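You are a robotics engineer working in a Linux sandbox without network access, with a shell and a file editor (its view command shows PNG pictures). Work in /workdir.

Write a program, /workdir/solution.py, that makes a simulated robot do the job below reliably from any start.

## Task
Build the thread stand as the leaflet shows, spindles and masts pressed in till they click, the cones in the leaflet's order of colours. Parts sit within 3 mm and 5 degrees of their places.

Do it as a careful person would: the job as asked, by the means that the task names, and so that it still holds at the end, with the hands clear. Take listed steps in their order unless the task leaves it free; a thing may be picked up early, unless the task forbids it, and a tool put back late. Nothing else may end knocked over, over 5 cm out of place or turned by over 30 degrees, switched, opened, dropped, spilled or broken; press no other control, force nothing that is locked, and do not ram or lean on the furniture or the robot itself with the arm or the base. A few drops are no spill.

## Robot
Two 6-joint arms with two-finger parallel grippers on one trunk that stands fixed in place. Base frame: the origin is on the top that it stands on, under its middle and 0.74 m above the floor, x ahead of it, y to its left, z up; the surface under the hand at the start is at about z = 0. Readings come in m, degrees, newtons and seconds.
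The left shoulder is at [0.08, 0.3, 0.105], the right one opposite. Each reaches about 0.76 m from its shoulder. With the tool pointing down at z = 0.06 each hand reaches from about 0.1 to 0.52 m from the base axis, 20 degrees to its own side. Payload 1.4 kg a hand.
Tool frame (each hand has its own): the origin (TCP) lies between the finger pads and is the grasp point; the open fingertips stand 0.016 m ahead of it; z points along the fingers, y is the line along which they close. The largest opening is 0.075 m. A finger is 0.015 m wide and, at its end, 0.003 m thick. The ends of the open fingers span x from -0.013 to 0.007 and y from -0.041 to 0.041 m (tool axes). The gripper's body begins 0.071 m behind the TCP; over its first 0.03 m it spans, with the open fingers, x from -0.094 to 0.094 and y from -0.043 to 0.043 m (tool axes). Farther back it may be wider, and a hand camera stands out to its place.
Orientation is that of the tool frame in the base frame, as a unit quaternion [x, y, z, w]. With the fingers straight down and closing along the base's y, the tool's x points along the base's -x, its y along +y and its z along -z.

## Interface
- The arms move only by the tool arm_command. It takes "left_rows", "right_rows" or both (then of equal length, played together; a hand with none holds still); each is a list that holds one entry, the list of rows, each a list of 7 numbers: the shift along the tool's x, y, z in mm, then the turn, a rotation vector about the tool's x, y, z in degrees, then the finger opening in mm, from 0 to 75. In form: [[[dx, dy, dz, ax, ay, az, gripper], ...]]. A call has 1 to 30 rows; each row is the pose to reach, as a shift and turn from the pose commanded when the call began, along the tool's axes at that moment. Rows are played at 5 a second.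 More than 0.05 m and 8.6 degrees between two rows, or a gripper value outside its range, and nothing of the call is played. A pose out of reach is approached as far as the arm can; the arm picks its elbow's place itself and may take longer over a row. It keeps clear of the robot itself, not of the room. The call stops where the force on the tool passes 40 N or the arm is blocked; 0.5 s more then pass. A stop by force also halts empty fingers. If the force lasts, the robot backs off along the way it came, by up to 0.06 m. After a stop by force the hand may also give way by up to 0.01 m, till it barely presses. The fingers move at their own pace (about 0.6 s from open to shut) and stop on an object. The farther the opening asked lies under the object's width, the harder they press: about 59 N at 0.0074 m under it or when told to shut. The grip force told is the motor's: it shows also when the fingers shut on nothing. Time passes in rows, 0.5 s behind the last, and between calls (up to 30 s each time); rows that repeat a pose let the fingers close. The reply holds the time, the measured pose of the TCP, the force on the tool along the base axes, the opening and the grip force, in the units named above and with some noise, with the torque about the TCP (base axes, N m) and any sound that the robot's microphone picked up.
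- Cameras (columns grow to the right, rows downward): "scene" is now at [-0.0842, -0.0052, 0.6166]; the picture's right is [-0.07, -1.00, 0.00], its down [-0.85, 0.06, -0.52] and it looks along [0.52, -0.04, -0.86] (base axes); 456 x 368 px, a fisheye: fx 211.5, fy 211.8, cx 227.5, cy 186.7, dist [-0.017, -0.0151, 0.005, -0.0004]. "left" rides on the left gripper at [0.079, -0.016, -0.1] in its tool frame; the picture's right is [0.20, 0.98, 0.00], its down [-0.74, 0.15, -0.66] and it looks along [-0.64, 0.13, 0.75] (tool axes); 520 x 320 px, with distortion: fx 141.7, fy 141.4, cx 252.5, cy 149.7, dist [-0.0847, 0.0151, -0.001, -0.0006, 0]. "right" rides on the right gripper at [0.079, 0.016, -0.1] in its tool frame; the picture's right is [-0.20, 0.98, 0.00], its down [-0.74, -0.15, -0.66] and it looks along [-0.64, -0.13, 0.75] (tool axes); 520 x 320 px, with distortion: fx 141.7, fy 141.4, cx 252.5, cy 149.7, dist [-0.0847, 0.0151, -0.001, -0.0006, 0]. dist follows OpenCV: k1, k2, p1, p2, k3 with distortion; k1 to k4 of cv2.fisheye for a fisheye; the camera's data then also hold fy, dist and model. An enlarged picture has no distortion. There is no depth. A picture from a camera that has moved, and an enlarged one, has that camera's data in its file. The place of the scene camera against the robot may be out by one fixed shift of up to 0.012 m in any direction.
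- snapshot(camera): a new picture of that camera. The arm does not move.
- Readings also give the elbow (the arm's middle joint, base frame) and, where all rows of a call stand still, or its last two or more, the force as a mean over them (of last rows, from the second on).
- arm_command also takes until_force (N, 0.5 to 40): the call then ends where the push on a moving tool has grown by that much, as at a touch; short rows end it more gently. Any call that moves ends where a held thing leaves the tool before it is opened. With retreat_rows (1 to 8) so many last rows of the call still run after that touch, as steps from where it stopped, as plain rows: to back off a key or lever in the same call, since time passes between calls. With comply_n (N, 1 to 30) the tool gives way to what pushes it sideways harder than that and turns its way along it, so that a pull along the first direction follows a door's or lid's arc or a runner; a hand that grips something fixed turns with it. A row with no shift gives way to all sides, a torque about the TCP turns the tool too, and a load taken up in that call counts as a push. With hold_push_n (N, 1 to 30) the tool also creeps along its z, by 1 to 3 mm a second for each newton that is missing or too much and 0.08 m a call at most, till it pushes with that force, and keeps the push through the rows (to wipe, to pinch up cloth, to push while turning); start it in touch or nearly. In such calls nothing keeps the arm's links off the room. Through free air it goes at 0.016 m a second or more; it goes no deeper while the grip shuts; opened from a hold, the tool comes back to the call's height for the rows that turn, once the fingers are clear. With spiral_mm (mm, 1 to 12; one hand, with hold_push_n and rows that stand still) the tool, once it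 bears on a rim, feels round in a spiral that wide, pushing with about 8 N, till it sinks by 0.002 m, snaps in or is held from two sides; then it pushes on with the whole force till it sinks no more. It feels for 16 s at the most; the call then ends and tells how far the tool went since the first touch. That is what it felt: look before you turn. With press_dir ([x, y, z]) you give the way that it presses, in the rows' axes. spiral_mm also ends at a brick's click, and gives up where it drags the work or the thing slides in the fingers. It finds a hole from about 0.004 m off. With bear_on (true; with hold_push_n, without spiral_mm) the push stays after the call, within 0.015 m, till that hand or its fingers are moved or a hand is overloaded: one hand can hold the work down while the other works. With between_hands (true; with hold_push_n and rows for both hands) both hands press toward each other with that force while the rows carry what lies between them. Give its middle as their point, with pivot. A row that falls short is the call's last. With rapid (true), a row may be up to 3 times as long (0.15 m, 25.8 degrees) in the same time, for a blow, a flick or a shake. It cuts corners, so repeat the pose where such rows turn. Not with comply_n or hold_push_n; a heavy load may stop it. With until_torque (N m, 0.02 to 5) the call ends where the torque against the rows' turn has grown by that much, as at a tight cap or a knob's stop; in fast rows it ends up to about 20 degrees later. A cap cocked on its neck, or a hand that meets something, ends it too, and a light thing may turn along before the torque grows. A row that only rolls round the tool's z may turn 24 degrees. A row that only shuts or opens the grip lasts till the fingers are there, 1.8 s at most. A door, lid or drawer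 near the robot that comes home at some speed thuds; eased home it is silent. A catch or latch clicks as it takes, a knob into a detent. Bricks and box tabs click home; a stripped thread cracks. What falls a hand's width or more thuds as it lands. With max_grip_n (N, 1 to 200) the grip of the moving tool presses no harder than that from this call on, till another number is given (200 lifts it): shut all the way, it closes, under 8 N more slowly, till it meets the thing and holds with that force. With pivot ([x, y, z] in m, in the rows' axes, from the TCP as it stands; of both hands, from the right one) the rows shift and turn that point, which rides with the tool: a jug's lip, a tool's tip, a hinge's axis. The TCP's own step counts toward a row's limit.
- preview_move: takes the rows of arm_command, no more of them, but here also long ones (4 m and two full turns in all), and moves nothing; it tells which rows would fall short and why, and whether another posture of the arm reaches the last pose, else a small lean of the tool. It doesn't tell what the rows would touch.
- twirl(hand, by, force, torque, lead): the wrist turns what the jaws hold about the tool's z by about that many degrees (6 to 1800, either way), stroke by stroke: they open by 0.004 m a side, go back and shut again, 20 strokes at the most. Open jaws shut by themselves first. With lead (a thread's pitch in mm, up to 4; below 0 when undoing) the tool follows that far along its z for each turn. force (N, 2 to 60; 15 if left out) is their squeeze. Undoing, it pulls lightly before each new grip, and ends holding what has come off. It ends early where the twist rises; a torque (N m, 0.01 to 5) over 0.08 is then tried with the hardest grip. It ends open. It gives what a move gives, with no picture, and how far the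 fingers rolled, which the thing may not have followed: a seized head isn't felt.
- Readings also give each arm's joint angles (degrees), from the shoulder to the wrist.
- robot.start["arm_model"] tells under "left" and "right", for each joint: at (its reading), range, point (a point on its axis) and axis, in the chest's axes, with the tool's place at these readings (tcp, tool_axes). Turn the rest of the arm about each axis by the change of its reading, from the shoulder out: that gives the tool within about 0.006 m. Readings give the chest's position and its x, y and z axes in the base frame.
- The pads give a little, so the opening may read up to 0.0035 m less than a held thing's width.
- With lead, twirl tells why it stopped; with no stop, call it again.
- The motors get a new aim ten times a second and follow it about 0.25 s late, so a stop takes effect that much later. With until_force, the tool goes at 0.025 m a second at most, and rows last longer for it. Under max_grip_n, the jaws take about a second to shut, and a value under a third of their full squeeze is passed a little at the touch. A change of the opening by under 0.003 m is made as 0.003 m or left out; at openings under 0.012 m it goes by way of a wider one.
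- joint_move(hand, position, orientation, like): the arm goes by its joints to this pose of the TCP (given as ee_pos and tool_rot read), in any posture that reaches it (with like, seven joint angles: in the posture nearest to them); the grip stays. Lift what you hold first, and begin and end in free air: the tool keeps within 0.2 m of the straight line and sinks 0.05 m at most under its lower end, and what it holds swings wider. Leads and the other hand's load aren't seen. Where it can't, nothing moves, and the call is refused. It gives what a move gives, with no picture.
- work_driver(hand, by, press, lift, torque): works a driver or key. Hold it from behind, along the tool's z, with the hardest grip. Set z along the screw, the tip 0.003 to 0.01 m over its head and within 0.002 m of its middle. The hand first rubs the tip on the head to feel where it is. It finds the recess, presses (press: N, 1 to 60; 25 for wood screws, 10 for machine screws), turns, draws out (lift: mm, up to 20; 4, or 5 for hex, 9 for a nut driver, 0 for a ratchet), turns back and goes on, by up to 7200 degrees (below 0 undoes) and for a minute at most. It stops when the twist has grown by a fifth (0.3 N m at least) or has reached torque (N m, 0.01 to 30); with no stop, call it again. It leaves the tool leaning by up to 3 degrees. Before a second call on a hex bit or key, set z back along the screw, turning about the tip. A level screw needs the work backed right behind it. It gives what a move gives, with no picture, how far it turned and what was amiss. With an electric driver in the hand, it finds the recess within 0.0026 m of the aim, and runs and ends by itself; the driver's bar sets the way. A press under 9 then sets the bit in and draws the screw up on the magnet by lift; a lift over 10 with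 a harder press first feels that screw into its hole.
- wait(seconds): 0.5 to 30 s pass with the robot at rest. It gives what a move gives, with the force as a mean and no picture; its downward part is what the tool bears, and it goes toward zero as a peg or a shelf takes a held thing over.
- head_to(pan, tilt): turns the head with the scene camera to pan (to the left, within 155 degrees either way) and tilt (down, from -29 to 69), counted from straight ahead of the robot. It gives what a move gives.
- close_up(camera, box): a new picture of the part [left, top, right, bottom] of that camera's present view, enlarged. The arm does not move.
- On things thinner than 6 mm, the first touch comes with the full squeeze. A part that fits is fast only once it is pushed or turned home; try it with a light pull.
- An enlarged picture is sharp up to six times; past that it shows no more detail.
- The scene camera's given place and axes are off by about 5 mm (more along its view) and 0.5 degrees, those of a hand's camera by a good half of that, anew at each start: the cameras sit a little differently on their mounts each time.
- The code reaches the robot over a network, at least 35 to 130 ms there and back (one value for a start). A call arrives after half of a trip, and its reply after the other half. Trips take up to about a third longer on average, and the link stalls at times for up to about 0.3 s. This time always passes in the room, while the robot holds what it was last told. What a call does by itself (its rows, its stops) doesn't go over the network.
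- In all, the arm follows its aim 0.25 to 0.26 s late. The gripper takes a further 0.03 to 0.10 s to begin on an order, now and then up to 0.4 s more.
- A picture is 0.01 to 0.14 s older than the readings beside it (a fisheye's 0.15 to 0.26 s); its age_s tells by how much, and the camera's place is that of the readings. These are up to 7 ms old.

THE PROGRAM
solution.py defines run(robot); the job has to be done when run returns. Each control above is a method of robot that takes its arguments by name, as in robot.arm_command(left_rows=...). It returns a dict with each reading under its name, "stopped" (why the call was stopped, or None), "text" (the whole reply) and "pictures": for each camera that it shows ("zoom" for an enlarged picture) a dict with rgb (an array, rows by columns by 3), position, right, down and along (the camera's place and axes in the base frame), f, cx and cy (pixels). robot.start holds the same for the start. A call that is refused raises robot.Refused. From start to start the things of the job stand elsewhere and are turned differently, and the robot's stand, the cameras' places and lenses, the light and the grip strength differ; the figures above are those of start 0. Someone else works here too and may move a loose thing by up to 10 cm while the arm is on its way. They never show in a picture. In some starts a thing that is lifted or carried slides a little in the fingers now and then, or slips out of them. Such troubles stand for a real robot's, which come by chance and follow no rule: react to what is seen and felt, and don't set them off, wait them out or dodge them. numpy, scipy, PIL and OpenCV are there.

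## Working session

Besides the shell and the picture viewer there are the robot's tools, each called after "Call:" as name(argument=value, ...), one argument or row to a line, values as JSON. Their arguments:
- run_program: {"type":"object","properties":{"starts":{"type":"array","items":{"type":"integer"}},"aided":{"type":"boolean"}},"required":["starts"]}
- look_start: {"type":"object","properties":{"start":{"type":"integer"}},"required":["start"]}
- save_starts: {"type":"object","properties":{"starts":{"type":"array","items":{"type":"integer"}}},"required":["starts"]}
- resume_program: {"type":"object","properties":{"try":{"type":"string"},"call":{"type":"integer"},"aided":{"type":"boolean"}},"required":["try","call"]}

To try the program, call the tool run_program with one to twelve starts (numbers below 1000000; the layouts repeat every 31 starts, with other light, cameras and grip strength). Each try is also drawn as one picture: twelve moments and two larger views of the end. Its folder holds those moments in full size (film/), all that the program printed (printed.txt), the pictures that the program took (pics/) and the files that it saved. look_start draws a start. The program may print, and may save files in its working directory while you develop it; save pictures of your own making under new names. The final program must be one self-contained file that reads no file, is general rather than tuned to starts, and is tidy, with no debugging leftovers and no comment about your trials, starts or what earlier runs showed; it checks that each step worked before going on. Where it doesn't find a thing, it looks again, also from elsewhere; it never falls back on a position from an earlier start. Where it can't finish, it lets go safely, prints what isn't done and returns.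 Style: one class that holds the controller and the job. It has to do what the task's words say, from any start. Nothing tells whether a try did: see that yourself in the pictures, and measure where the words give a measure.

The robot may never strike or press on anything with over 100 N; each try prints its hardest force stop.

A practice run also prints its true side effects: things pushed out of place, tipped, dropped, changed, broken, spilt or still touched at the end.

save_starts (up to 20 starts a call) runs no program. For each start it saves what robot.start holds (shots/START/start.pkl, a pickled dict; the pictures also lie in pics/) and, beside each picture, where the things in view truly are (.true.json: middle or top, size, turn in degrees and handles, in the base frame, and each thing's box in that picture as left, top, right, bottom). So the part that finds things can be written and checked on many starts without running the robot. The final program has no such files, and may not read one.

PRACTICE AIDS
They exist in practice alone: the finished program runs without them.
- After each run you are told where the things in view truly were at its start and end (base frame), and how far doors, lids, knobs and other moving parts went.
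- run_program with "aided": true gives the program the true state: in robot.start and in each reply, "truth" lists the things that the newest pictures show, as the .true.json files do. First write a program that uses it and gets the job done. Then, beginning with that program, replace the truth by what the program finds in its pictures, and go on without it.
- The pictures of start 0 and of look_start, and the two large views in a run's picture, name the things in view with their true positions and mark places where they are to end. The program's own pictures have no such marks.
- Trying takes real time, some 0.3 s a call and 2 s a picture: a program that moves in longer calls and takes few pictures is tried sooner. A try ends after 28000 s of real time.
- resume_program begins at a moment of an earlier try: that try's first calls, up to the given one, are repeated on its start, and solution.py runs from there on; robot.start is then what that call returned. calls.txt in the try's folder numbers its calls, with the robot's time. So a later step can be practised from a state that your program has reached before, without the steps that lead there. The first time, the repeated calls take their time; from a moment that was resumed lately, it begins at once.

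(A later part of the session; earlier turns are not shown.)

```bash
cd /workdir && for s in 2 10 11 12; do echo "--- $s"; grep -E '===|PRINT|CRASH|TEXT|END' runs/012_start$s/log.txt | grep -v snap | cut -c1-190; echo AIMs $(grep -c AIM runs/012_start$s/log.txt); done
```

```text
--- 2
  56 ===  spindle steel -> spindle 1 4s cost 2.0 right [ 247. -348. 71.] lean 1 grip 20/82 | take 1.0 p[ 247. -349. 102.] hd -59 tilt 19 open 30 | put 0.3 p[366. 19. 96.] hd 81 tilt 20
  95 ===  spindle steel -> spindle 2 1s cost 0.8 right [ 289. -348. 70.] lean 1 grip 15/82 | take 0.0 p[ 289. -348. 102.] hd 3 tilt 15 open 30 | put 0.2 p[367. -39. 96.] hd 71 tilt 15
 137 ===  spindle steel -> spindle 3 1s cost 0.9 right [ 331. -347. 71.] lean 1 grip 15/82 | take 0.0 p[ 331. -347. 102.] hd 4 tilt 15 open 30 | put 0.3 p[368. -97. 96.] hd 61 tilt 15
 168 ===  spindle steel -> spindle 4 2s cost 0.9 right [ 373. -346. 70.] lean 1 grip 15/82 | take 0.0 p[ 373. -346. 102.] hd 2 tilt 14 open 30 | put 0.3 p[ 368. -155. 96.] hd 61 tilt 15
 208 ===  spindle steel -> spindle 5 8s cost 2.5 right [ 415. -346. 71.] lean 1 grip 25/82 | take 1.0 p[ 415. -346. 102.] hd 2 tilt 24 open 30 | put 0.4 p[ 369. -213. 96.] hd 51 tilt 25
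 261 ===  holder black -> holder 1 16s cost 3.8 left [475. 113. 31.] lean 0 grip 20/42 | take 0.0 p[475. 113. 48.] hd -29 tilt 20 open 45 | put 3.0 p[366. 19. 72.] hd -79 tilt 20
 292 ===  holder black -> holder 2 14s cost 3.6 left [482. 48. 31.] lean 0 grip 25/42 | take 0.0 p[482. 48. 48.] hd -29 tilt 25 open 45 | put 2.5 p[367. -39. 72.] hd -69 tilt 25
 327 ===  holder black -> holder 3 23s cost 4.0 right [483. -95. 30.] lean 2 grip 15/34 | take 0.2 p[483. -95. 39.] hd 58 tilt 14 open 47 | put 3.8 p[368. -97. 64.] hd 81 tilt 15
 367 ===  holder black -> holder 4 22s cost 4.2 right [478. -22. 31.] lean 0 grip 20/42 | take 0.2 p[478. -22. 48.] hd 60 tilt 20 open 45 | put 3.3 p[ 368. -155. 72.] hd 11 tilt 20
 406 ===  holder black -> holder 5 7s cost 3.5 right [ 429. -439. 30.] lean 5 grip 25/42 | take 0.0 p[ 430. -439. 47.] hd -17 tilt 21 open 45 | put 2.5 p[ 369. -213. 72.] hd 21 tilt 25
 439 ===  cone red -> cone 1 0s cost 0.8 left [482. 212. 54.] lean 0 grip 20/66 | take 0.0 p[482. 212. 73.] hd -9 tilt 20 open 60 | put 0.6 p[366. 19. 100.] hd -59 tilt 20
 474 ===  cone yellow -> cone 2 1s cost 1.9 left [240. 218. 54.] lean 0 grip 25/66 | take 0.6 p[240. 218. 73.] hd 10 tilt 25 open 60 | put 0.8 p[367. -39. 100.] hd -59 tilt 25
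 512 ===  cone blue -> cone 3 1s cost 1.2 right [202. 141. 54.] lean 1 grip 20/76 | take 0.0 p[202. 141. 82.] hd 69 tilt 20 open 59 | put 0.4 p[368. -97. 110.] hd 71 tilt 20
 548 ===  cone white -> cone 4 1s cost 1.5 right [320. 133. 54.] lean 1 grip 25/66 | take 0.0 p[320. 133. 72.] hd 59 tilt 25 open 60 | put 1.0 p[ 368. -155. 100.] hd 71 tilt 25
 586 ===  cone green -> cone 5 2s cost 3.2 right [387. 199. 54.] lean 1 grip 45/66 | take 0.0 p[387. 199. 73.] hd 60 tilt 46 open 60 | put 1.3 p[ 369. -213. 100.] hd 61 tilt 45
 628 ===  mast steel -> mast 1 0s cost 1.0 right [ 457. -345. 104.] lean 0 grip 25/115 | take 0.0 p[ 457. -345. 135.] hd 2 tilt 25 open 35 | put 0.4 p[365. 58. 129.] hd 81 tilt 25
 670 ===  mast steel -> mast 2 1s cost 1.7 right [ 499. -345. 104.] lean 0 grip 25/135 | take 0.0 p[ 499. -345. 155.] hd -9 tilt 25 open 35 | put 0.6 p[ 370. -252. 149.] hd 51 tilt 25
 738 ===  bar navy -> the guide bar 8s cost 7.1 left [212. -70. 16.] lean 2 grip 35/14 | take 0.2 p[197. -39. 25.] hd -64 tilt 34 open 46 | put 3.9 p[367. -62. 178.] hd -89 tilt 35
 811 PRINT the stand is built
 812 END holder [ -1. 116. 25.] 0 | cone [ -2. 116. 52.] 0 | holder [-1. 58. 25.] 0 | cone [-1. 58. 52.] 0 | holder [ 0. -1. 25.] 0 | cone [-2. -1. 52.] 0 | holder [ 0. -58. 25.] 0 | cone [ 
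AIMs 21
--- 10
  61 ===  spindle steel -> spindle 1 4s cost 2.1 right [ 241. -345. 70.] lean 1 grip 20/82 | take 1.0 p[ 242. -345. 102.] hd -71 tilt 20 open 30 | put 0.3 p[368. 20. 96.] hd 80 tilt 20
 130 ===  spindle steel -> spindle 2 1s cost 0.8 right [ 283. -346. 70.] lean 1 grip 15/82 | take 0.0 p[ 284. -346. 102.] hd 1 tilt 14 open 30 | put 0.2 p[368. -38. 96.] hd 70 tilt 15
 256 ===  spindle steel -> spindle 3 1s cost 0.8 right [ 325. -346. 70.] lean 1 grip 10/82 | take 0.0 p[ 325. -346. 102.] hd 2 tilt 10 open 30 | put 0.3 p[368. -96. 96.] hd 70 tilt 10
 297 ===  spindle steel -> spindle 4 5s cost 1.3 right [ 367. -346. 71.] lean 1 grip 25/66 | take 0.0 p[ 367. -346. 86.] hd 1 tilt 25 open 30 | put 0.7 p[ 367. -154. 80.] hd 40 tilt 25
 329 ===  spindle steel -> spindle 5 14s cost 3.2 right [ 409. -347. 71.] lean 1 grip 45/66 | take 0.6 p[ 409. -347. 86.] hd 20 tilt 45 open 30 | put 0.8 p[ 367. -212. 80.] hd 40 tilt 45
 360 ===  holder black -> holder 1 15s cost 3.9 left [482. 49. 31.] lean 1 grip 30/42 | take 0.0 p[482. 49. 48.] hd -31 tilt 29 open 45 | put 2.4 p[368. 20. 72.] hd -60 tilt 30
 397 ===  holder black -> holder 2 11s cost 3.7 right [ 470. -214. 30.] lean 0 grip 15/34 | take 0.1 p[ 470. -214. 39.] hd 29 tilt 15 open 47 | put 3.6 p[368. -38. 64.] hd 80 tilt 15
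 428 ===  holder black -> holder 3 20s cost 3.9 right [478. -63. 31.] lean 0 grip 15/34 | take 0.1 p[478. -63. 40.] hd 41 tilt 15 open 47 | put 3.7 p[367. -96. 64.] hd 80 tilt 15
 464 ===  holder black -> holder 4 37s cost 4.1 right [ 443. -414. 31.] lean 0 grip 10/34 | take 0.2 p[ 443. -414. 40.] hd -50 tilt 10 open 47 | put 3.9 p[ 367. -154. 64.] hd 80 tilt 10
 500 ===  holder black -> holder 5 24s cost 5.9 right [ 569. -372. 31.] lean 7 grip 30/42 | take 2.2 p[ 567. -371. 48.] hd 39 tilt 32 open 45 | put 2.2 p[ 367. -212. 72.] hd 30 tilt 30
 505 PRINT trying again: a holder is not where it was
 520 ===  holder black -> holder 5 6s cost 4.2 right [ 608. -414. 31.] lean 0 grip 35/42 | take 0.1 p[ 608. -414. 48.] hd 0 tilt 35 open 45 | put 2.1 p[ 367. -212. 72.] hd 30 tilt 35
 558 ===  cone yellow -> cone 2 15s cost 1.4 left [424. 225. 54.] lean 1 grip 25/66 | take 0.0 p[424. 225. 73.] hd -11 tilt 25 open 60 | put 0.9 p[368. -38. 100.] hd -60 tilt 25
 599 ===  cone blue -> cone 3 16s cost 1.1 right [227. 137. 54.] lean 1 grip 20/76 | take 0.0 p[227. 136. 82.] hd 69 tilt 21 open 59 | put 0.4 p[367. -96. 110.] hd 70 tilt 20
 634 ===  cone white -> cone 4 14s cost 1.6 right [336. 139. 54.] lean 1 grip 25/66 | take 0.1 p[336. 139. 72.] hd 59 tilt 25 open 60 | put 1.0 p[ 367. -154. 100.] hd 70 tilt 25
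 672 ===  cone green -> cone 5 17s cost 3.6 right [502. 168. 54.] lean 1 grip 55/66 | take 0.0 p[502. 168. 73.] hd 40 tilt 56 open 60 | put 1.5 p[ 367. -212. 100.] hd 60 tilt 55
 712 ===  cone red -> a free place 27s cost 17.4 right [129. 167. 19.] lean 95 grip 55/50 | take 5.5 p[127. 167. 19.] hd 10 tilt 40 open 63 | put 7.8 p[310. 184. 56.] hd -0 tilt 55
 719    TEXT ["right hand out of reach, approached as far as the arm can: row 3 (row 3: the arm would meet the robot's body; short by 0.004 m and 0.0 degrees)"] w 0.0618 0.0612
 719 PRINT trying again: the right arm stopped: out of reach
 727 ===  cone red -> a free place 29s cost 15.3 right [130. 166. 22.] lean 92 grip 50/50 | take 3.9 p[127. 166. 22.] hd 8 tilt 43 open 63 | put 7.4 p[310. 184. 56.] hd -0 tilt 50
 734    TEXT ["right hand out of reach, approached as far as the arm can: row 3 (row 3: the arm would meet the robot's body; short by 0.007 m and 0.0 degrees)"] w 0.0618 0.0612
 734 PRINT trying again: the right arm stopped: out of reach
 742 ===  cone red -> a free place 30s cost 15.2 right [129. 165. 23.] lean 92 grip 50/50 | take 3.9 p[127. 165. 23.] hd 8 tilt 42 open 63 | put 7.4 p[310. 184. 56.] hd -0 tilt 50
 749    TEXT ["right hand out of reach, approached as far as the arm can: row 3 (row 3: the arm would meet the robot's body; short by 0.004 m and 0.0 degrees)"] w 0.0618 0.0612
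 749 PRINT trying again: the right arm stopped: out of reach
 757 ===  cone red -> a free place 27s cost 15.3 right [130. 166. 22.] lean 92 grip 50/50 | take 3.9 p[127. 166. 22.] hd 8 tilt 43 open 63 | put 7.4 p[310. 184. 56.] hd -0 tilt 50
 764    TEXT ["right hand out of reach, approached as far as the arm can: row 3 (row 3: the arm would meet the robot's body; short by 0.008 m and 0.0 degrees)"] w 0.0618 0.0612
 764 PRINT trying again: the right arm stopped: out of reach
 772 ===  cone red -> a free place 27s cost 15.1 right [129. 167. 23.] lean 92 grip 50/50 | take 3.8 p[127. 167. 23.] hd 8 tilt 43 open 63 | put 7.4 p[310. 184. 56.] hd -0 tilt 50
 779    TEXT ["right hand out of reach, approached as far as the arm can: row 3 (row 3: the arm would meet the robot's body; short by 0.009 m and 0.0 degrees)"] w 0.0618 0.0612
 779 PRINT trying again: the right arm stopped: out of reach
 787 ===  cone red -> a free place 27s cost 15.0 right [130. 167. 23.] lean 92 grip 50/50 | take 3.6 p[127. 167. 23.] hd 8 tilt 42 open 63 | put 7.4 p[310. 184. 56.] hd -0 tilt 50
 794    TEXT ["right hand out of reach, approached as far as the arm can: row 3 (row 3: the arm would meet the robot's body; short by 0.01 m and 0.0 degrees)"] w 0.0618 0.0612
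 794 PRINT trying again: the right arm stopped: out of reach
 802 ===  cone red -> a free place 28s cost 15.0 right [130. 166. 23.] lean 92 grip 50/50 | take 3.6 p[127. 166. 23.] hd 8 tilt 42 open 63 | put 7.4 p[310. 184. 56.] hd -0 tilt 50
 809    TEXT ["right hand out of reach, approached as far as the arm can: row 3 (row 3: the arm would meet the robot's body; short by 0.01 m and 0.0 degrees)"] w 0.0618 0.0612
 809 PRINT trying again: the right arm stopped: out of reach
 817 ===  cone red -> a free place 28s cost 15.0 right [130. 167. 24.] lean 91 grip 50/50 | take 3.7 p[127. 167. 24.] hd 8 tilt 42 open 63 | put 7.4 p[310. 184. 56.] hd -0 tilt 50
 824    TEXT ["right hand out of reach, approached as far as the arm can: row 3 (row 3: the arm would meet the robot's body; short by 0.005 m and 0.0 degrees)"] w 0.0618 0.0612
 824 PRINT trying again: the right arm stopped: out of reach
 832 ===  cone red -> a free place 29s cost 14.8 right [130. 166. 24.] lean 92 grip 50/50 | take 3.5 p[127. 167. 24.] hd 8 tilt 42 open 63 | put 7.4 p[310. 184. 56.] hd -0 tilt 50
 839    TEXT ["right hand out of reach, approached as far as the arm can: row 3 (row 3: the arm would meet the robot's body; short by 0.01 m and 0.0 degrees)"] w 0.0618 0.0612
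 839 PRINT trying again: the right arm stopped: out of reach
 847 ===  cone red -> a free place 30s cost 14.9 right [130. 166. 24.] lean 91 grip 50/50 | take 3.6 p[127. 166. 24.] hd 8 tilt 42 open 63 | put 7.4 p[310. 184. 56.] hd -0 tilt 50
 854    TEXT ["right hand out of reach, approached as far as the arm can: row 3 (row 3: the arm would meet the robot's body; short by 0.012 m and 0.0 degrees)"] w 0.0618 0.0612
 854 PRINT trying again: the right arm stopped: out of reach
 862 ===  cone red -> a free place 27s cost 15.1 right [130. 167. 23.] lean 92 grip 50/50 | take 3.8 p[127. 167. 23.] hd 8 tilt 42 open 63 | put 7.4 p[310. 184. 56.] hd -0 tilt 50
 869    TEXT ["right hand out of reach, approached as far as the arm can: row 3 (row 3: the arm would meet the robot's body; short by 0.009 m and 0.0 degrees)"] w 0.0618 0.0612
 869 PRINT trying again: the right arm stopped: out of reach
 877 ===  cone red -> a free place 27s cost 15.0 right [129. 167. 24.] lean 91 grip 50/50 | take 3.7 p[127. 167. 23.] hd 8 tilt 42 open 63 | put 7.4 p[310. 184. 56.] hd -0 tilt 50
 884    TEXT ["right hand out of reach, approached as far as the arm can: row 3 (row 3: the arm would meet the robot's body; short by 0.004 m and 0.0 degrees)"] w 0.0618 0.0612
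 884 PRINT trying again: the right arm stopped: out of reach
 892 ===  cone red -> a free place 28s cost 14.9 right [130. 166. 23.] lean 92 grip 50/50 | take 3.5 p[127. 166. 23.] hd 8 tilt 42 open 63 | put 7.4 p[310. 184. 56.] hd -0 tilt 50
 899    TEXT ["right hand out of reach, approached as far as the arm can: row 3 (row 3: the arm would meet the robot's body; short by 0.007 m and 0.0 degrees)"] w 0.0618 0.0612
 899 PRINT trying again: the right arm stopped: out of reach
 907 ===  cone red -> a free place 27s cost 14.8 right [130. 166. 23.] lean 92 grip 50/50 | take 3.5 p[128. 166. 23.] hd 8 tilt 42 open 63 | put 7.4 p[310. 184. 56.] hd -0 tilt 50
 914    TEXT ["right hand out of reach, approached as far as the arm can: row 3 (row 3: the arm would meet the robot's body; short by 0.009 m and 0.0 degrees)"] w 0.0618 0.0612
 914 PRINT trying again: the right arm stopped: out of reach
 922 ===  cone red -> a free place 28s cost 14.9 right [131. 167. 25.] lean 92 grip 55/50 | take 3.0 p[128. 167. 25.] hd 10 tilt 38 open 63 | put 7.8 p[310. 184. 56.] hd -0 tilt 55
 929    TEXT ["right hand out of reach, approached as far as the arm can: row 3 (row 3: the arm would meet the robot's body; short by 0.013 m and 0.0 degrees)"] w 0.0618 0.0612
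 929 PRINT trying again: the right arm stopped: out of reach
 937 ===  cone red -> a free place 28s cost 15.0 right [130. 167. 23.] lean 91 grip 50/50 | take 3.6 p[128. 167. 23.] hd 8 tilt 42 open 63 | put 7.4 p[310. 184. 56.] hd -0 tilt 50
 944    TEXT ["right hand out of reach, approached as far as the arm can: row 3 (row 3: the arm would meet the robot's body; short by 0.009 m and 0.0 degrees)"] w 0.0618 0.0612
 944 PRINT trying again: the right arm stopped: out of reach
 952 ===  cone red -> a free place 27s cost 15.1 right [130. 166. 23.] lean 92 grip 50/50 | take 3.7 p[127. 166. 23.] hd 8 tilt 42 open 63 | put 7.4 p[310. 184. 56.] hd -0 tilt 50
 959    TEXT ["right hand out of reach, approached as far as the arm can: row 3 (row 3: the arm would meet the robot's body; short by 0.007 m and 0.0 degrees)"] w 0.0618 0.0612
 959 PRINT trying again: the right arm stopped: out of reach
 967 ===  cone red -> a free place 29s cost 14.8 right [130. 166. 24.] lean 91 grip 50/50 | take 3.4 p[128. 166. 24.] hd 8 tilt 42 open 63 | put 7.4 p[310. 184. 56.] hd -0 tilt 50
 974    TEXT ["right hand out of reach, approached as far as the arm can: row 3 (row 3: the arm would meet the robot's body; short by 0.006 m and 0.0 degrees)"] w 0.0618 0.0612
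 974 PRINT trying again: the right arm stopped: out of reach
 982 ===  cone red -> a free place 28s cost 14.8 right [130. 166. 23.] lean 91 grip 50/50 | take 3.4 p[128. 166. 23.] hd 8 tilt 42 open 63 | put 7.4 p[310. 184. 56.] hd -0 tilt 50
 989    TEXT ["right hand out of reach, approached as far as the arm can: row 3 (row 3: the arm would meet the robot's body; short by 0.009 m and 0.0 degrees)"] w 0.0618 0.0612
 989 PRINT trying again: the right arm stopped: out of reach
 997 ===  cone red -> a free place 28s cost 14.9 right [130. 166. 23.] lean 92 grip 50/50 | take 3.6 p[127. 167. 23.] hd 8 tilt 42 open 63 | put 7.4 p[310. 184. 56.] hd -0 tilt 50
1004    TEXT ["right hand out of reach, approached as far as the arm can: row 3 (row 3: the arm would meet the robot's body; short by 0.007 m and 0.0 degrees)"] w 0.0618 0.0612
1004 PRINT trying again: the right arm stopped: out of reach
1012 ===  cone red -> a free place 29s cost 14.9 right [130. 167. 23.] lean 92 grip 50/50 | take 3.5 p[128. 167. 23.] hd 8 tilt 42 open 63 | put 7.4 p[310. 184. 56.] hd -0 tilt 50
1019    TEXT ["right hand out of reach, approached as far as the arm can: row 3 (row 3: the arm would meet the robot's body; short by 0.006 m and 0.0 degrees)"] w 0.0618 0.0612
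< truncated lines 103-124 >
...RINT trying again: the right arm stopped: out of reach
1132 ===  cone red -> a free place 29s cost 14.9 right [130. 167. 23.] lean 92 grip 50/50 | take 3.6 p[127. 167. 23.] hd 8 tilt 42 open 63 | put 7.4 p[310. 184. 56.] hd -0 tilt 50
1139    TEXT ["right hand out of reach, approached as far as the arm can: row 3 (row 3: the arm would meet the robot's body; short by 0.009 m and 0.0 degrees)"] w 0.0618 0.0612
1139 PRINT trying again: the right arm stopped: out of reach
1147 ===  cone red -> a free place 30s cost 14.9 right [130. 167. 24.] lean 91 grip 50/50 | take 3.6 p[127. 167. 24.] hd 8 tilt 42 open 63 | put 7.4 p[310. 184. 56.] hd -0 tilt 50
1154    TEXT ["right hand out of reach, approached as far as the arm can: row 3 (row 3: the arm would meet the robot's body; short by 0.006 m and 0.0 degrees)"] w 0.0618 0.0612
1154 PRINT trying again: the right arm stopped: out of reach
1162 ===  cone red -> a free place 30s cost 14.8 right [130. 166. 24.] lean 92 grip 50/50 | take 3.4 p[128. 166. 24.] hd 8 tilt 42 open 63 | put 7.4 p[310. 184. 56.] hd -0 tilt 50
1169    TEXT ["right hand out of reach, approached as far as the arm can: row 3 (row 3: the arm would meet the robot's body; short by 0.007 m and 0.0 degrees)"] w 0.0618 0.0612
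1169 PRINT trying again: the right arm stopped: out of reach
1177 ===  cone red -> a free place 28s cost 14.9 right [130. 166. 24.] lean 92 grip 50/50 | take 3.5 p[128. 167. 23.] hd 8 tilt 42 open 63 | put 7.4 p[310. 184. 56.] hd -0 tilt 50
1184    TEXT ["right hand out of reach, approached as far as the arm can: row 3 (row 3: the arm would meet the robot's body; short by 0.01 m and 0.0 degrees)"] w 0.0618 0.0612
1184 PRINT trying again: the right arm stopped: out of reach
1192 ===  cone red -> a free place 28s cost 14.7 right [130. 166. 24.] lean 92 grip 50/50 | take 3.4 p[128. 166. 24.] hd 8 tilt 42 open 63 | put 7.4 p[310. 184. 56.] hd -0 tilt 50
1199    TEXT ["right hand out of reach, approached as far as the arm can: row 3 (row 3: the arm would meet the robot's body; short by 0.011 m and 0.0 degrees)"] w 0.0618 0.0612
1199 PRINT trying again: the right arm stopped: out of reach
1207 ===  cone red -> a free place 29s cost 14.8 right [130. 166. 24.] lean 92 grip 50/50 | take 3.4 p[128. 166. 24.] hd 8 tilt 42 open 63 | put 7.4 p[310. 184. 56.] hd -0 tilt 50
1214    TEXT ["right hand out of reach, approached as far as the arm can: row 3 (row 3: the arm would meet the robot's body; short by 0.007 m and 0.0 degrees)"] w 0.0618 0.0612
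1214 PRINT trying again: the right arm stopped: out of reach
1222 ===  cone red -> a free place 29s cost 14.9 right [130. 167. 24.] lean 92 grip 50/50 | take 3.5 p[128. 167. 24.] hd 8 tilt 42 open 63 | put 7.4 p[310. 184. 56.] hd -0 tilt 50
1229    TEXT ["right hand out of reach, approached as far as the arm can: row 3 (row 3: the arm would meet the robot's body; short by 0.01 m and 0.0 degrees)"] w 0.0618 0.0612
1229 PRINT trying again: the right arm stopped: out of reach
1237 ===  cone red -> a free place 29s cost 14.8 right [130. 166. 24.] lean 91 grip 50/50 | take 3.5 p[128. 166. 24.] hd 8 tilt 42 open 63 | put 7.4 p[310. 184. 56.] hd -0 tilt 50
1244    TEXT ["right hand out of reach, approached as far as the arm can: row 3 (row 3: the arm would meet the robot's body; short by 0.008 m and 0.0 degrees)"] w 0.0618 0.0612
1244 PRINT trying again: the right arm stopped: out of reach
1252 ===  cone red -> a free place 31s cost 14.8 right [130. 166. 24.] lean 91 grip 50/50 | take 3.5 p[128. 167. 24.] hd 8 tilt 42 open 63 | put 7.4 p[310. 184. 56.] hd -0 tilt 50
1259    TEXT ["right hand out of reach, approached as far as the arm can: row 3 (row 3: the arm would meet the robot's body; short by 0.009 m and 0.0 degrees)"] w 0.0618 0.0612
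1259 PRINT trying again: the right arm stopped: out of reach
1267 ===  cone red -> a free place 28s cost 14.9 right [130. 167. 24.] lean 91 grip 50/50 | take 3.5 p[127. 167. 24.] hd 8 tilt 42 open 63 | put 7.4 p[310. 184. 56.] hd -0 tilt 50
1274    TEXT ["right hand out of reach, approached as far as the arm can: row 3 (row 3: the arm would meet the robot's body; short by 0.006 m and 0.0 degrees)"] w 0.0618 0.0612
1274 PRINT trying again: the right arm stopped: out of reach
1282 ===  cone red -> a free place 27s cost 14.9 right [130. 167. 24.] lean 91 grip 50/50 | take 3.5 p[128. 167. 24.] hd 8 tilt 42 open 63 | put 7.4 p[310. 184. 56.] hd -0 tilt 50
1289    TEXT ["right hand out of reach, approached as far as the arm can: row 3 (row 3: the arm would meet the robot's body; short by 0.007 m and 0.0 degrees)"] w 0.0618 0.0612
1289 PRINT trying again: the right arm stopped: out of reach
1297 ===  cone red -> a free place 26s cost 14.9 right [130. 167. 25.] lean 92 grip 50/50 | take 3.5 p[128. 167. 25.] hd 8 tilt 42 open 63 | put 7.4 p[310. 184. 56.] hd -0 tilt 50
1304    TEXT ["right hand out of reach, approached as far as the arm can: row 3 (row 3: the arm would meet the robot's body; short by 0.006 m and 0.0 degrees)"] w 0.0618 0.0612
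1304 PRINT trying again: the right arm stopped: out of reach
1312 ===  cone red -> a free place 26s cost 14.8 right [130. 166. 23.] lean 92 grip 50/50 | take 3.4 p[128. 166. 23.] hd 8 tilt 42 open 63 | put 7.4 p[310. 184. 56.] hd -0 tilt 50
1319    TEXT ["right hand out of reach, approached as far as the arm can: row 3 (row 3: the arm would meet the robot's body; short by 0.006 m and 0.0 degrees)"] w 0.0618 0.0612
1319 PRINT trying again: the right arm stopped: out of reach
1327 ===  cone red -> a free place 27s cost 14.8 right [130. 166. 23.] lean 92 grip 50/50 | take 3.5 p[128. 166. 23.] hd 8 tilt 42 open 63 | put 7.4 p[310. 184. 56.] hd -0 tilt 50
1334    TEXT ["right hand out of reach, approached as far as the arm can: row 3 (row 3: the arm would meet the robot's body; short by 0.011 m and 0.0 degrees)"] w 0.0618 0.0612
1334 PRINT trying again: the right arm stopped: out of reach
1342 ===  cone red -> a free place 28s cost 14.7 right [130. 166. 24.] lean 91 grip 50/50 | take 3.4 p[128. 166. 24.] hd 8 tilt 42 open 63 | put 7.4 p[310. 184. 56.] hd -0 tilt 50
1349    TEXT ["right hand out of reach, approached as far as the arm can: row 3 (row 3: the arm would meet the robot's body; short by 0.007 m and 0.0 degrees)"] w 0.0618 0.0612
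1349 PRINT trying again: the right arm stopped: out of reach
1357 ===  cone red -> a free place 28s cost 14.9 right [130. 166. 23.] lean 92 grip 50/50 | take 3.6 p[128. 166. 23.] hd 8 tilt 42 open 63 | put 7.4 p[310. 184. 56.] hd -0 tilt 50
1364    TEXT ["right hand out of reach, approached as far as the arm can: row 3 (row 3: the arm would meet the robot's body; short by 0.011 m and 0.0 degrees)"] w 0.0618 0.0612
1364 PRINT trying again: the right arm stopped: out of reach
1372 ===  cone red -> a free place 28s cost 14.8 right [130. 166. 24.] lean 92 grip 50/50 | take 3.4 p[128. 166. 24.] hd 8 tilt 42 open 63 | put 7.4 p[310. 184. 56.] hd -0 tilt 50
1379    TEXT ["right hand out of reach, approached as far as the arm can: row 3 (row 3: the arm would meet the robot's body; short by 0.009 m and 0.0 degrees)"] w 0.0618 0.0612
1379 PRINT trying again: the right arm stopped: out of reach
1384 PRINT not done: cone 1, mast 1, mast 2, the guide bar
1385 END holder [ 1. 117. 25.] 0 | cone [-239. 261. -11.] 95 | holder [ 0. 58. 25.] 0 | cone [ 0. 58. 52.] 0 | holder [ 0. 0. 25.] 0 | cone [ 0. -1. 52.] 0 | holder [ 1. -59. 25.] 0 | cone [
AIMs 18
--- 11
  55 ===  spindle steel -> spindle 1 2s cost 1.3 left [ 214. -159. 70.] lean 1 grip 20/82 | take 0.2 p[ 214. -158. 102.] hd -65 tilt 21 open 30 | put 0.3 p[325. 212. 96.] hd -48 tilt 20
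 101 ===  spindle steel -> spindle 2 2s cost 1.3 left [ 258. -157. 70.] lean 0 grip 25/82 | take 0.0 p[ 258. -157. 102.] hd -68 tilt 25 open 30 | put 0.3 p[327. 154. 96.] hd -48 tilt 25
 162 ===  spindle steel -> spindle 3 2s cost 1.5 right [ 300. -156. 71.] lean 1 grip 20/66 | take 0.2 p[ 300. -156. 86.] hd 3 tilt 19 open 30 | put 1.0 p[330. 96. 80.] hd 82 tilt 20
 198 ===  spindle steel -> spindle 4 2s cost 1.1 right [ 342. -154. 70.] lean 1 grip 15/82 | take 0.2 p[ 342. -154. 102.] hd 4 tilt 15 open 30 | put 0.4 p[332. 38. 96.] hd 72 tilt 15
 241 ===  spindle steel -> spindle 5 8s cost 2.3 right [ 384. -152. 71.] lean 0 grip 25/82 | take 1.0 p[ 384. -152. 102.] hd 3 tilt 25 open 30 | put 0.2 p[335. -20. 96.] hd 72 tilt 25
 279 ===  holder black -> holder 1 14s cost 3.7 left [447. 187. 31.] lean 1 grip 20/42 | take 0.2 p[447. 187. 48.] hd -39 tilt 20 open 45 | put 2.8 p[325. 212. 72.] hd -18 tilt 20
 312 ===  holder black -> holder 2 12s cost 3.9 left [436. 247. 31.] lean 0 grip 15/34 | take 0.0 p[437. 247. 40.] hd -10 tilt 15 open 47 | put 3.8 p[327. 154. 64.] hd -78 tilt 15
 341 ===  holder black -> holder 3 21s cost 3.8 left [424. 42. 30.] lean 0 grip 15/34 | take 0.1 p[424. 42. 39.] hd -59 tilt 15 open 47 | put 3.6 p[330. 96. 64.] hd -78 tilt 15
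 371 ===  holder black -> holder 4 14s cost 3.5 right [428. -30. 30.] lean 0 grip 20/34 | take 0.0 p[428. -30. 39.] hd 40 tilt 20 open 47 | put 3.3 p[332. 38. 64.] hd 82 tilt 20
 407 ===  holder black -> holder 5 4s cost 3.6 right [ 532. -223. 31.] lean 1 grip 15/34 | take 0.0 p[ 532. -223. 40.] hd 12 tilt 15 open 47 | put 3.5 p[335. -20. 64.] hd 92 tilt 15
 443 ===  cone red -> cone 1 0s cost 0.7 left [367. 333. 53.] lean 1 grip 20/66 | take 0.0 p[367. 333. 72.] hd 11 tilt 21 open 60 | put 0.4 p[325. 212. 100.] hd -48 tilt 20
 477 ===  cone yellow -> cone 2 0s cost 0.7 left [301. 330. 54.] lean 0 grip 20/66 | take 0.0 p[301. 330. 73.] hd 10 tilt 20 open 60 | put 0.4 p[327. 154. 100.] hd -48 tilt 20
 512 ===  cone white -> cone 4 13s cost 0.9 left [443. 389. 54.] lean 1 grip 20/66 | take 0.0 p[443. 389. 72.] hd 12 tilt 20 open 60 | put 0.6 p[332. 38. 100.] hd -68 tilt 20
 531 PRINT trying again: cone 4 is not to be seen in the fingers
 544 PRINT trying again: cone 4 is not to be seen in the fingers
 557 ===  cone green -> cone 5 14s cost 1.1 left [322. 438. 54.] lean 1 grip 25/66 | take 0.0 p[322. 438. 72.] hd 31 tilt 25 open 60 | put 0.5 p[335. -20. 100.] hd -68 tilt 25
 596 ===  cone white -> cone 4 14s cost 1.9 left [396. 361. 54.] lean 0 grip 25/76 | take 0.0 p[396. 361. 82.] hd 10 tilt 25 open 59 | put 0.8 p[332. 38. 110.] hd -88 tilt 25
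 620 PRINT trying again: cone 4 is not to be seen in the fingers
 647 ===  cone blue -> cone 3 97s cost 11.5 right [177. 356. 54.] lean 1 grip 60/82 | take 4.7 p[181. 346. 88.] hd 110 tilt 61 open 50 | put 3.4 p[327. 87. 116.] hd 72 tilt 60
 701 ===  mast steel -> mast 1 2s cost 4.1 left [ 426. -151. 104.] lean 0 grip 45/123 | take 0.3 p[ 421. -145. 143.] hd -48 tilt 45 open 35 | put 1.2 p[318. 256. 137.] hd -48 tilt 45
 741 ===  mast steel -> mast 2 1s cost 1.3 right [ 468. -149. 104.] lean 0 grip 25/135 | take 0.0 p[ 468. -149. 155.] hd 23 tilt 25 open 35 | put 0.3 p[336. -59. 149.] hd 62 tilt 25
 835 ===  bar navy -> the guide bar 5s cost 8.7 left [143. 84. 15.] lean 4 grip 35/14 | take 1.0 p[131. 63. 21.] hd -116 tilt 31 open 46 | put 4.7 p[331. 73. 178.] hd -88 tilt 35
 876 PRINT the stand is built
 877 END holder [ 0. 58. 25.] 0 | cone [ 0. 116. 52.] 0 | holder [ 1. 115. 25.] 0 | cone [-1. 58. 52.] 0 | holder [ 1. -1. 25.] 0 | cone [ 2. 0. 52.] 0 | holder [ -1. -58. 25.] 0 | cone [ -1
AIMs 24
--- 12
  59 ===  spindle steel -> spindle 1 2s cost 1.6 right [ 227. -391. 70.] lean 0 grip 20/82 | take 0.7 p[ 227. -391. 102.] hd -70 tilt 20 open 30 | put 0.2 p[355. -26. 96.] hd 69 tilt 20
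  99 ===  spindle steel -> spindle 2 1s cost 0.9 right [ 269. -391. 71.] lean 0 grip 15/82 | take 0.1 p[ 269. -391. 102.] hd 1 tilt 15 open 30 | put 0.2 p[354. -84. 96.] hd 59 tilt 15
 145 ===  spindle steel -> spindle 3 1s cost 0.9 right [ 311. -391. 71.] lean 0 grip 15/82 | take 0.1 p[ 311. -392. 102.] hd 0 tilt 15 open 30 | put 0.2 p[ 354. -142. 96.] hd 59 tilt 15
 183 ===  spindle steel -> spindle 4 1s cost 0.9 right [ 353. -392. 70.] lean 0 grip 15/82 | take 0.1 p[ 353. -392. 102.] hd 1 tilt 15 open 30 | put 0.2 p[ 353. -200. 96.] hd 49 tilt 15
 221 ===  spindle steel -> spindle 5 6s cost 2.3 right [ 395. -392. 71.] lean 1 grip 25/82 | take 0.9 p[ 395. -393. 102.] hd 1 tilt 24 open 30 | put 0.4 p[ 352. -258. 96.] hd 39 tilt 25
 258 ===  holder black -> holder 1 10s cost 3.5 left [473. 41. 31.] lean 0 grip 20/34 | take 0.0 p[473. 41. 40.] hd -29 tilt 20 open 47 | put 3.3 p[355. -26. 64.] hd -81 tilt 20
 294 ===  holder black -> holder 2 20s cost 4.0 right [469. -70. 30.] lean 2 grip 20/34 | take 0.3 p[470. -70. 39.] hd 67 tilt 19 open 47 | put 3.5 p[354. -84. 64.] hd 79 tilt 20
 299 PRINT trying again: a holder is not where it was
 305 ===  holder black -> holder 2 25s cost 4.1 right [ 454. -146. 30.] lean 0 grip 15/34 | take 0.3 p[ 454. -146. 39.] hd 60 tilt 15 open 47 | put 3.7 p[354. -84. 64.] hd 79 tilt 15
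 339 ===  holder black -> holder 3 9s cost 3.9 right [ 449. -311. 31.] lean 0 grip 15/34 | take 0.0 p[ 449. -311. 40.] hd -0 tilt 15 open 47 | put 3.8 p[ 354. -142. 64.] hd 79 tilt 15
 368 ===  holder black -> holder 4 44s cost 4.3 right [441. -15. 31.] lean 0 grip 20/42 | take 0.3 p[441. -15. 48.] hd 69 tilt 20 open 45 | put 3.2 p[ 353. -200. 72.] hd 9 tilt 20
 403 ===  holder black -> holder 5 22s cost 6.5 right [ 562. -401. 31.] lean 0 grip 35/51 | take 1.9 p[ 558. -405. 57.] hd 50 tilt 35 open 45 | put 1.9 p[ 346. -260. 81.] hd 19 tilt 35
 433 ===  cone red -> cone 1 0s cost 1.0 right [252. 182. 54.] lean 1 grip 25/66 | take 0.0 p[252. 182. 72.] hd 69 tilt 26 open 60 | put 0.4 p[355. -26. 100.] hd 69 tilt 25
 468 ===  cone yellow -> cone 2 0s cost 2.0 left [339. 206. 54.] lean 0 grip 30/66 | take 0.0 p[339. 206. 73.] hd -21 tilt 30 open 60 | put 1.0 p[354. -84. 100.] hd -61 tilt 30
 506 ===  cone blue -> cone 3 1s cost 1.5 right [243. 94. 53.] lean 1 grip 25/66 | take 0.0 p[243. 94. 72.] hd 69 tilt 25 open 60 | put 0.9 p[ 354. -142. 100.] hd 69 tilt 25
 546 ===  cone white -> cone 4 1s cost 2.3 right [401. 128. 54.] lean 1 grip 30/66 | take 0.2 p[401. 128. 73.] hd 49 tilt 31 open 60 | put 1.1 p[ 353. -200. 100.] hd 69 tilt 30
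 576 ===  cone green -> cone 5 3s cost 3.6 right [481. 167. 54.] lean 1 grip 50/73 | take 0.0 p[475. 160. 80.] hd 50 tilt 51 open 60 | put 0.9 p[ 346. -263. 108.] hd 39 tilt 50
 614 ===  mast steel -> mast 1 0s cost 0.9 right [ 437. -393. 104.] lean 1 grip 25/115 | take 0.1 p[ 437. -393. 135.] hd 1 tilt 25 open 35 | put 0.3 p[355. 13. 129.] hd 69 tilt 25
 655 ===  mast steel -> mast 2 1s cost 1.7 right [ 479. -393. 104.] lean 1 grip 25/135 | take 0.0 p[ 479. -394. 155.] hd -10 tilt 25 open 35 | put 0.6 p[ 352. -297. 149.] hd 29 tilt 25
 698 PRINT looking again: there is no way to take a bar
 702 PRINT looking again: there is no way to take a bar
 706 PRINT looking again: there is no way to take a bar
 708 PRINT not done: the guide bar
 709 END holder [ 0. 116. 25.] 0 | cone [ -1. 115. 52.] 0 | holder [ 0. -59. 25.] 0 | cone [-1. 58. 52.] 0 | holder [ 0. 58. 25.] 0 | cone [-1. 0. 52.] 0 | holder [ 0. -117. 25.] 0 | cone [ 
AIMs 18
```

```bash
cd /workdir && cat src/60_plan.py && sed -n 250,264p src/70_job.py
```

```text
# ---------------------------------------------------------------- planning

GRIP_HEIGHTS = {'spindle': (0.066, 0.082, 0.05), 'mast': (0.115, 0.135, 0.08), 'holder': (0.034, 0.042),
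                'cone': (0.066, 0.076, 0.05)}
FRICTION = np.array([0.2, 0.5, 0.5, 0.35, 0.4, 0.4])
STIFFNESS = np.array([80.0, 80.0, 80.0, 10.0, 10.0, 10.0])
ALLOWANCE = {'ground': 0.008, 'robot': -0.012}
NEVER = 60.0


@lru_cache(maxsize=None)
def hand_points(hand, millimetres):
    solids = hand_solids(hand, millimetres / 1000)
    return np.vstack([s.surface(0.007 if k in (0, 3) else 0.014) for k, s in enumerate(solids)])


def clearances(P, obstacles, enough=0.03):
    """For each set of points in P, its least distance from the obstacles."""
    gaps = np.full(P.shape[:2], enough)
    low, high = P.min((0, 1)), P.max((0, 1))
    for thing in obstacles:
        if np.linalg.norm(thing.centre - np.clip(thing.centre, low, high)) < thing.radius + enough:
            corners = thing.outline
            near = ((P > corners.min(0) - enough) & (P < corners.max(0) + enough)).all(-1)
            gaps[near] = np.minimum(gaps[near], thing.distance(P[near]) + ALLOWANCE.get(thing.kind, 0))
    return gaps.min(1)


def room_along(hand, joints, points, obstacles):
    """The room that the arm and the points on its tool have at each of these postures."""
    chains = [arm_chain(hand, q) for q in joints]
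    bones = np.array([np.vstack([np.linspace(p[2], p[3], 6), p[4]]) for _, p, _ in chains])
    P = np.array([apply(T, points) for T, _, _ in chains])
    own = [link(p[1], p[2], 0.068).distance(at).min() - 0.005 for (_, p, _), at in zip(chains, P)]
    return np.min([clearances(P, obstacles), clearances(bones, obstacles, 0.08) - 0.05, own], axis=0)


class Grip:
    """A way to hold a part: the tool's pose in the part's frame, the width between the pads, and its cost."""

    def __init__(self, T, width, cost=0.0):
        self.T, self.width, self.cost = T, width, cost
        self.camera_below = T[2, 0] < 0.05

    def eased(self):
        """A holder rights itself, so a hand that leans far may let it go on the edge of its flange."""
        toward = unit(self.T[:3, 2] * [1, 1, 0])
        tip = np.clip(angle_between(self.T[:3, 2], -UP) - 35, 0, 30)
        return Grip(pose(0.02 * toward, turn(cross(UP, toward), tip)) @ pose(-0.02 * toward) @ self.T, self.width)


def grip_depths(kind, lean):
    """How far ahead of the TCP the part's axis may pass. A lying rod is pinched by the fingers' very corners."""
    if abs(lean) > 45 and COLOUR_OF.get(kind) == 'steel':
        ahead = np.sign(lean) * tool_axes(0, lean)[0]
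        return [0.016 + (max(-0.010 * ahead[0], 0.005 * ahead[0]) - 0.0028) / ahead[2]]
    return [0, 0.011] if abs(lean) > (45 if kind == 'cone' else 25) else [0]


@lru_cache(maxsize=None)
def grips(kind):
    part, found = Thing(kind, np.eye(4)), []
    if kind == 'bar':
        for roll, width in ((0, 0.022), (90, 0.012), (270, 0.012)):
            for lean, depth, along in product(range(-40, 41, 5), (0.005, 0.010), (0, 0.029, -0.029)):
                T = pose(part.middle + [0, along, 0], turn([0, 1, 0], roll) @ tool_axes(90, lean)) @ pose([0, 0, -depth])
                found.append(Grip(T, width, (lean / 30) ** 2 + 50 * depth + 40 * abs(along) + (3 if roll else 0)))
    else:
        leans = [*range(-100, -60, 10), *range(-60, 70, 5), *range(70, 111, 10)]
        for (rank, height), lean in product(enumerate(GRIP_HEIGHTS[kind]), leans):
            for depth in grip_depths(kind, lean) if rank < 2 or abs(lean) > 45 else ():
                T = pose([0, 0, height], tool_axes(0, lean)) @ pose([0, 0, -depth])
                width = 2 * next(np.interp(height - 0.01, [s.z0, s.z1], [s.r0, s.r1])
                                 for s in part.solids if s.z1 > height - 0.01)
                awkward = min(((abs(lean) - 10) / 20) ** 2, 1 + abs(lean) / 50)
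                found.append(Grip(T, width, awkward + 0.5 * rank + 60 * depth + (lean < 0)))
    body = np.vstack([s.surface(0.01) for hand in SIDE for s in hand_solids(hand, 0)[6:]])
    return sorted((g for g in found if part.distance(apply(g.T, body)).min() > 0.008), key=lambda g: g.cost)


def pushing(hand, q, point, force):
    """The joint command under which the soft arm, standing at q, pushes `point` of its tool down."""
    T, points, axes = arm_chain(hand, q)
    return q + np.degrees(joint_twists(points, axes, apply(T, point))[2] * -force / STIFFNESS)


def posture_cost(arm, T, push=None):
    q = joints_for(arm.hand, T)
    if q is None:
        return NEVER
    q = q - np.degrees(arm.x[:6])
    extremes = np.array([q] if push is None else [q, pushing(arm.hand, q, push, 25)])
    margin = min((extremes - JOINT_LOW).min(), (JOINT_HIGH - extremes).min(), (q[2] - 26) / 2)
    return NEVER if margin < 2.5 else max(0, (9 - margin) / 4) ** 2 + (q[4] / 50) ** 2 + (q[5] / 70) ** 2


# A pose T of the tool at its work, with the straight way `free` by which the open hand comes or leaves, the
# straight way `carry` by which it brings or lifts the part, and the slot that it serves.
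Way = namedtuple('Way', 'cost T free carry opening slot')
Plan = namedtuple('Plan', 'cost arm part grip take put onward')


def sight_cost(arm, T, foot, eye):
    """Aiming needs the part's foot in plain view of the scene camera, and the hand's camera to look across."""
    P = apply(T, hand_points(arm.hand, 20)) - foot
    aside = np.linalg.norm(np.cross(P, unit(eye - foot)), axis=1).min()
    across = abs(wrap(heading(foot - eye) - heading(foot - (T @ arm.mount)[:3, 3]), 180))
    return 3 * np.clip((0.025 - aside) / 0.02, 0, 1) + 1.5 * np.clip((65 - across) / 40, 0, 1)


def best_way(arm, part, grip, carry, obstacles, bound=NEVER, eye=None, press=False):
    """The cheapest way to have the part, where it is, in this grip. `eye` is to see the part's foot."""
    options, foot = [], inverse(grip.T)[:3, 3]
    spins = np.arange(0, 360, 180 if part.kind == 'bar' else 10)
    if part.kind != 'bar' and part.lean > 45:
        spins = heading(-part.T[2, :3]) - heading(grip.T[:3, 2]) + np.array([0, -8, 8])
    for spin in spins:
        T = part.T @ pose([0, 0, 0], turn(UP, spin)) @ grip.T
        if T[2, 2] > 0.2:
            continue
        cost = posture_cost(arm, T, foot if press else None)
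        cost = max(cost, posture_cost(arm, shifted(T, carry))) if cost < bound else cost
        if cost >= bound:
            continue
        more = 3 * sum(distance < 0.025 and angle < 15 for distance, angle in (gap(T, S) for S in arm.shunned))
        more += (T[2, 1] / 0.2) ** 2 if part.kind != 'bar' and part.lean > 45 else 0
        more += 0 if eye is None else sight_cost(arm, T, part.T[:3, 3], eye - 0.7 * carry)
        for extra, free in ((0, -0.075 * T[:3, 2]), (0.2, 0.07 * UP)):
            options.append((max(cost, posture_cost(arm, shifted(T, free))) + more + extra, T, free))
    best = None
    for cost, T, free in sorted(options, key=lambda option: option[0]):
        if cost >= bound:
            break
        steps = [t * free for t in (0, 0.15, 0.3, 0.5, 0.75, 1)] + [t * carry for t in (0.3, 0.65, 1)]
        joints = [joints_for(arm.hand, shifted(T, step), clamp=True) for step in steps]
        for extra, spare in ((0, 0.024), (0.4, 0.015), (1.5, 0.009)):
            if cost + extra >= bound:
                break
            opening = min(grip.width + spare, 0.075)
            room = room_along(arm.hand, joints, hand_points(arm.hand, round(opening * 1000)), obstacles).min()
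            total = cost + extra + max(0, (0.013 - room) / 0.004) ** 2 + max(0, -room / 0.001)
            if total < bound:
                best, bound = Way(total, T, free, carry, opening, None), total
            if room > 0.013 or room < -0.015:
                break
    return best


def raised(hand, T, height):
    """Joints for the tool this much higher, leaning outward as far as it must to reach."""
    outward = cross(unit((T[:3, 3] - arm_foot(hand)) * [1, 1, 0]), UP)
    poses = [pose(T[:3, 3] + height * UP, turn(outward, lean) @ T[:3, :3]) for lean in range(0, 61, 5)]
    best = max(poses, key=lambda P: min(reach_margin(hand, P), 6))
    return np.clip(joints_for(hand, best, clamp=True), JOINT_LOW + 2, JOINT_HIGH - 2)


def through(hand, postures):
    """Postures in short steps from the first through the others."""
    path = [postures[0]]
    for a, b in zip(postures, postures[1:]):
        distance, angle = gap(arm_chain(hand, a)[0], arm_chain(hand, b)[0])
        count = int(max(distance / 0.025, angle / 6, abs(b - a).max() / 5)) + 1
        path += list(np.linspace(a, b, count + 1)[1:])
    return path


def route(hand, start, goal, points, obstacles):
    """Postures from one tool pose to another that keep clear of the obstacles, or as clear as can be."""
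    a, b = (joints_for(hand, T, clamp=True) for T in (start, goal))
    heights = (0, 0.03, 0.07, 0.12, 0.18)
    vias = [[raised(hand, T, h) for T, h in ((start, i), (goal, j)) if h]
            for i, j in sorted(product(heights, heights), key=sum)]
    random = np.random.default_rng(0)
    for _ in range(60):
        ends = vias[random.integers(len(heights) ** 2)]
        middle = raised(hand, arm_chain(hand, (a + b) / 2 + random.normal(size=6) * 18)[0], random.uniform(0, 0.2))
        vias.append(ends[:1] + [middle] + ends[1:])
    best = (np.inf, None)
    for via in vias:
        path = through(hand, [a, *via, b])
        room, gone = room_along(hand, path, points, obstacles), np.arange(len(path))
        wanted = np.minimum(0.028, np.minimum(room[0] + 0.004 * gone, room[-1] + 0.004 * gone[::-1]))
        lack = (wanted - room).max()
        if lack < best[0]:
            best = (lack, path)
        if lack < 0.003:
            break
    return best[1]
        printed = [t for t in self.fixtures if t.kind == 'leaflet']
        alike = [t for t in self.things() if t.colour == part.colour or t.kind == 'base' and kind != 'holder']
        area = Thing('area', self.bench, [OWN_AREA])
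        for point in patches(overview, part.colour, 0.008, area, printed + alike)[:count + 4] if count > 0 else ():
            if any(t.distance(point) < 0.012 for t in found):
                continue
            view = self.zoom(arm, [point], 1.3 * part.radius + 0.01)
            thing = view and identify(part, view, point, self.things() + found, self.floor)
            if thing and area.distance(thing.centre * [1, 1, 0]) < 0.005 and min(
                    t.distance(thing.centre) for t in self.things() + found + printed) > 0.004:
                found.append(thing)
            if sum(t.match > 0.5 for t in found) >= count:
                break
        return sorted(found, key=lambda t: -t.match)[:max(count, 0)]
```

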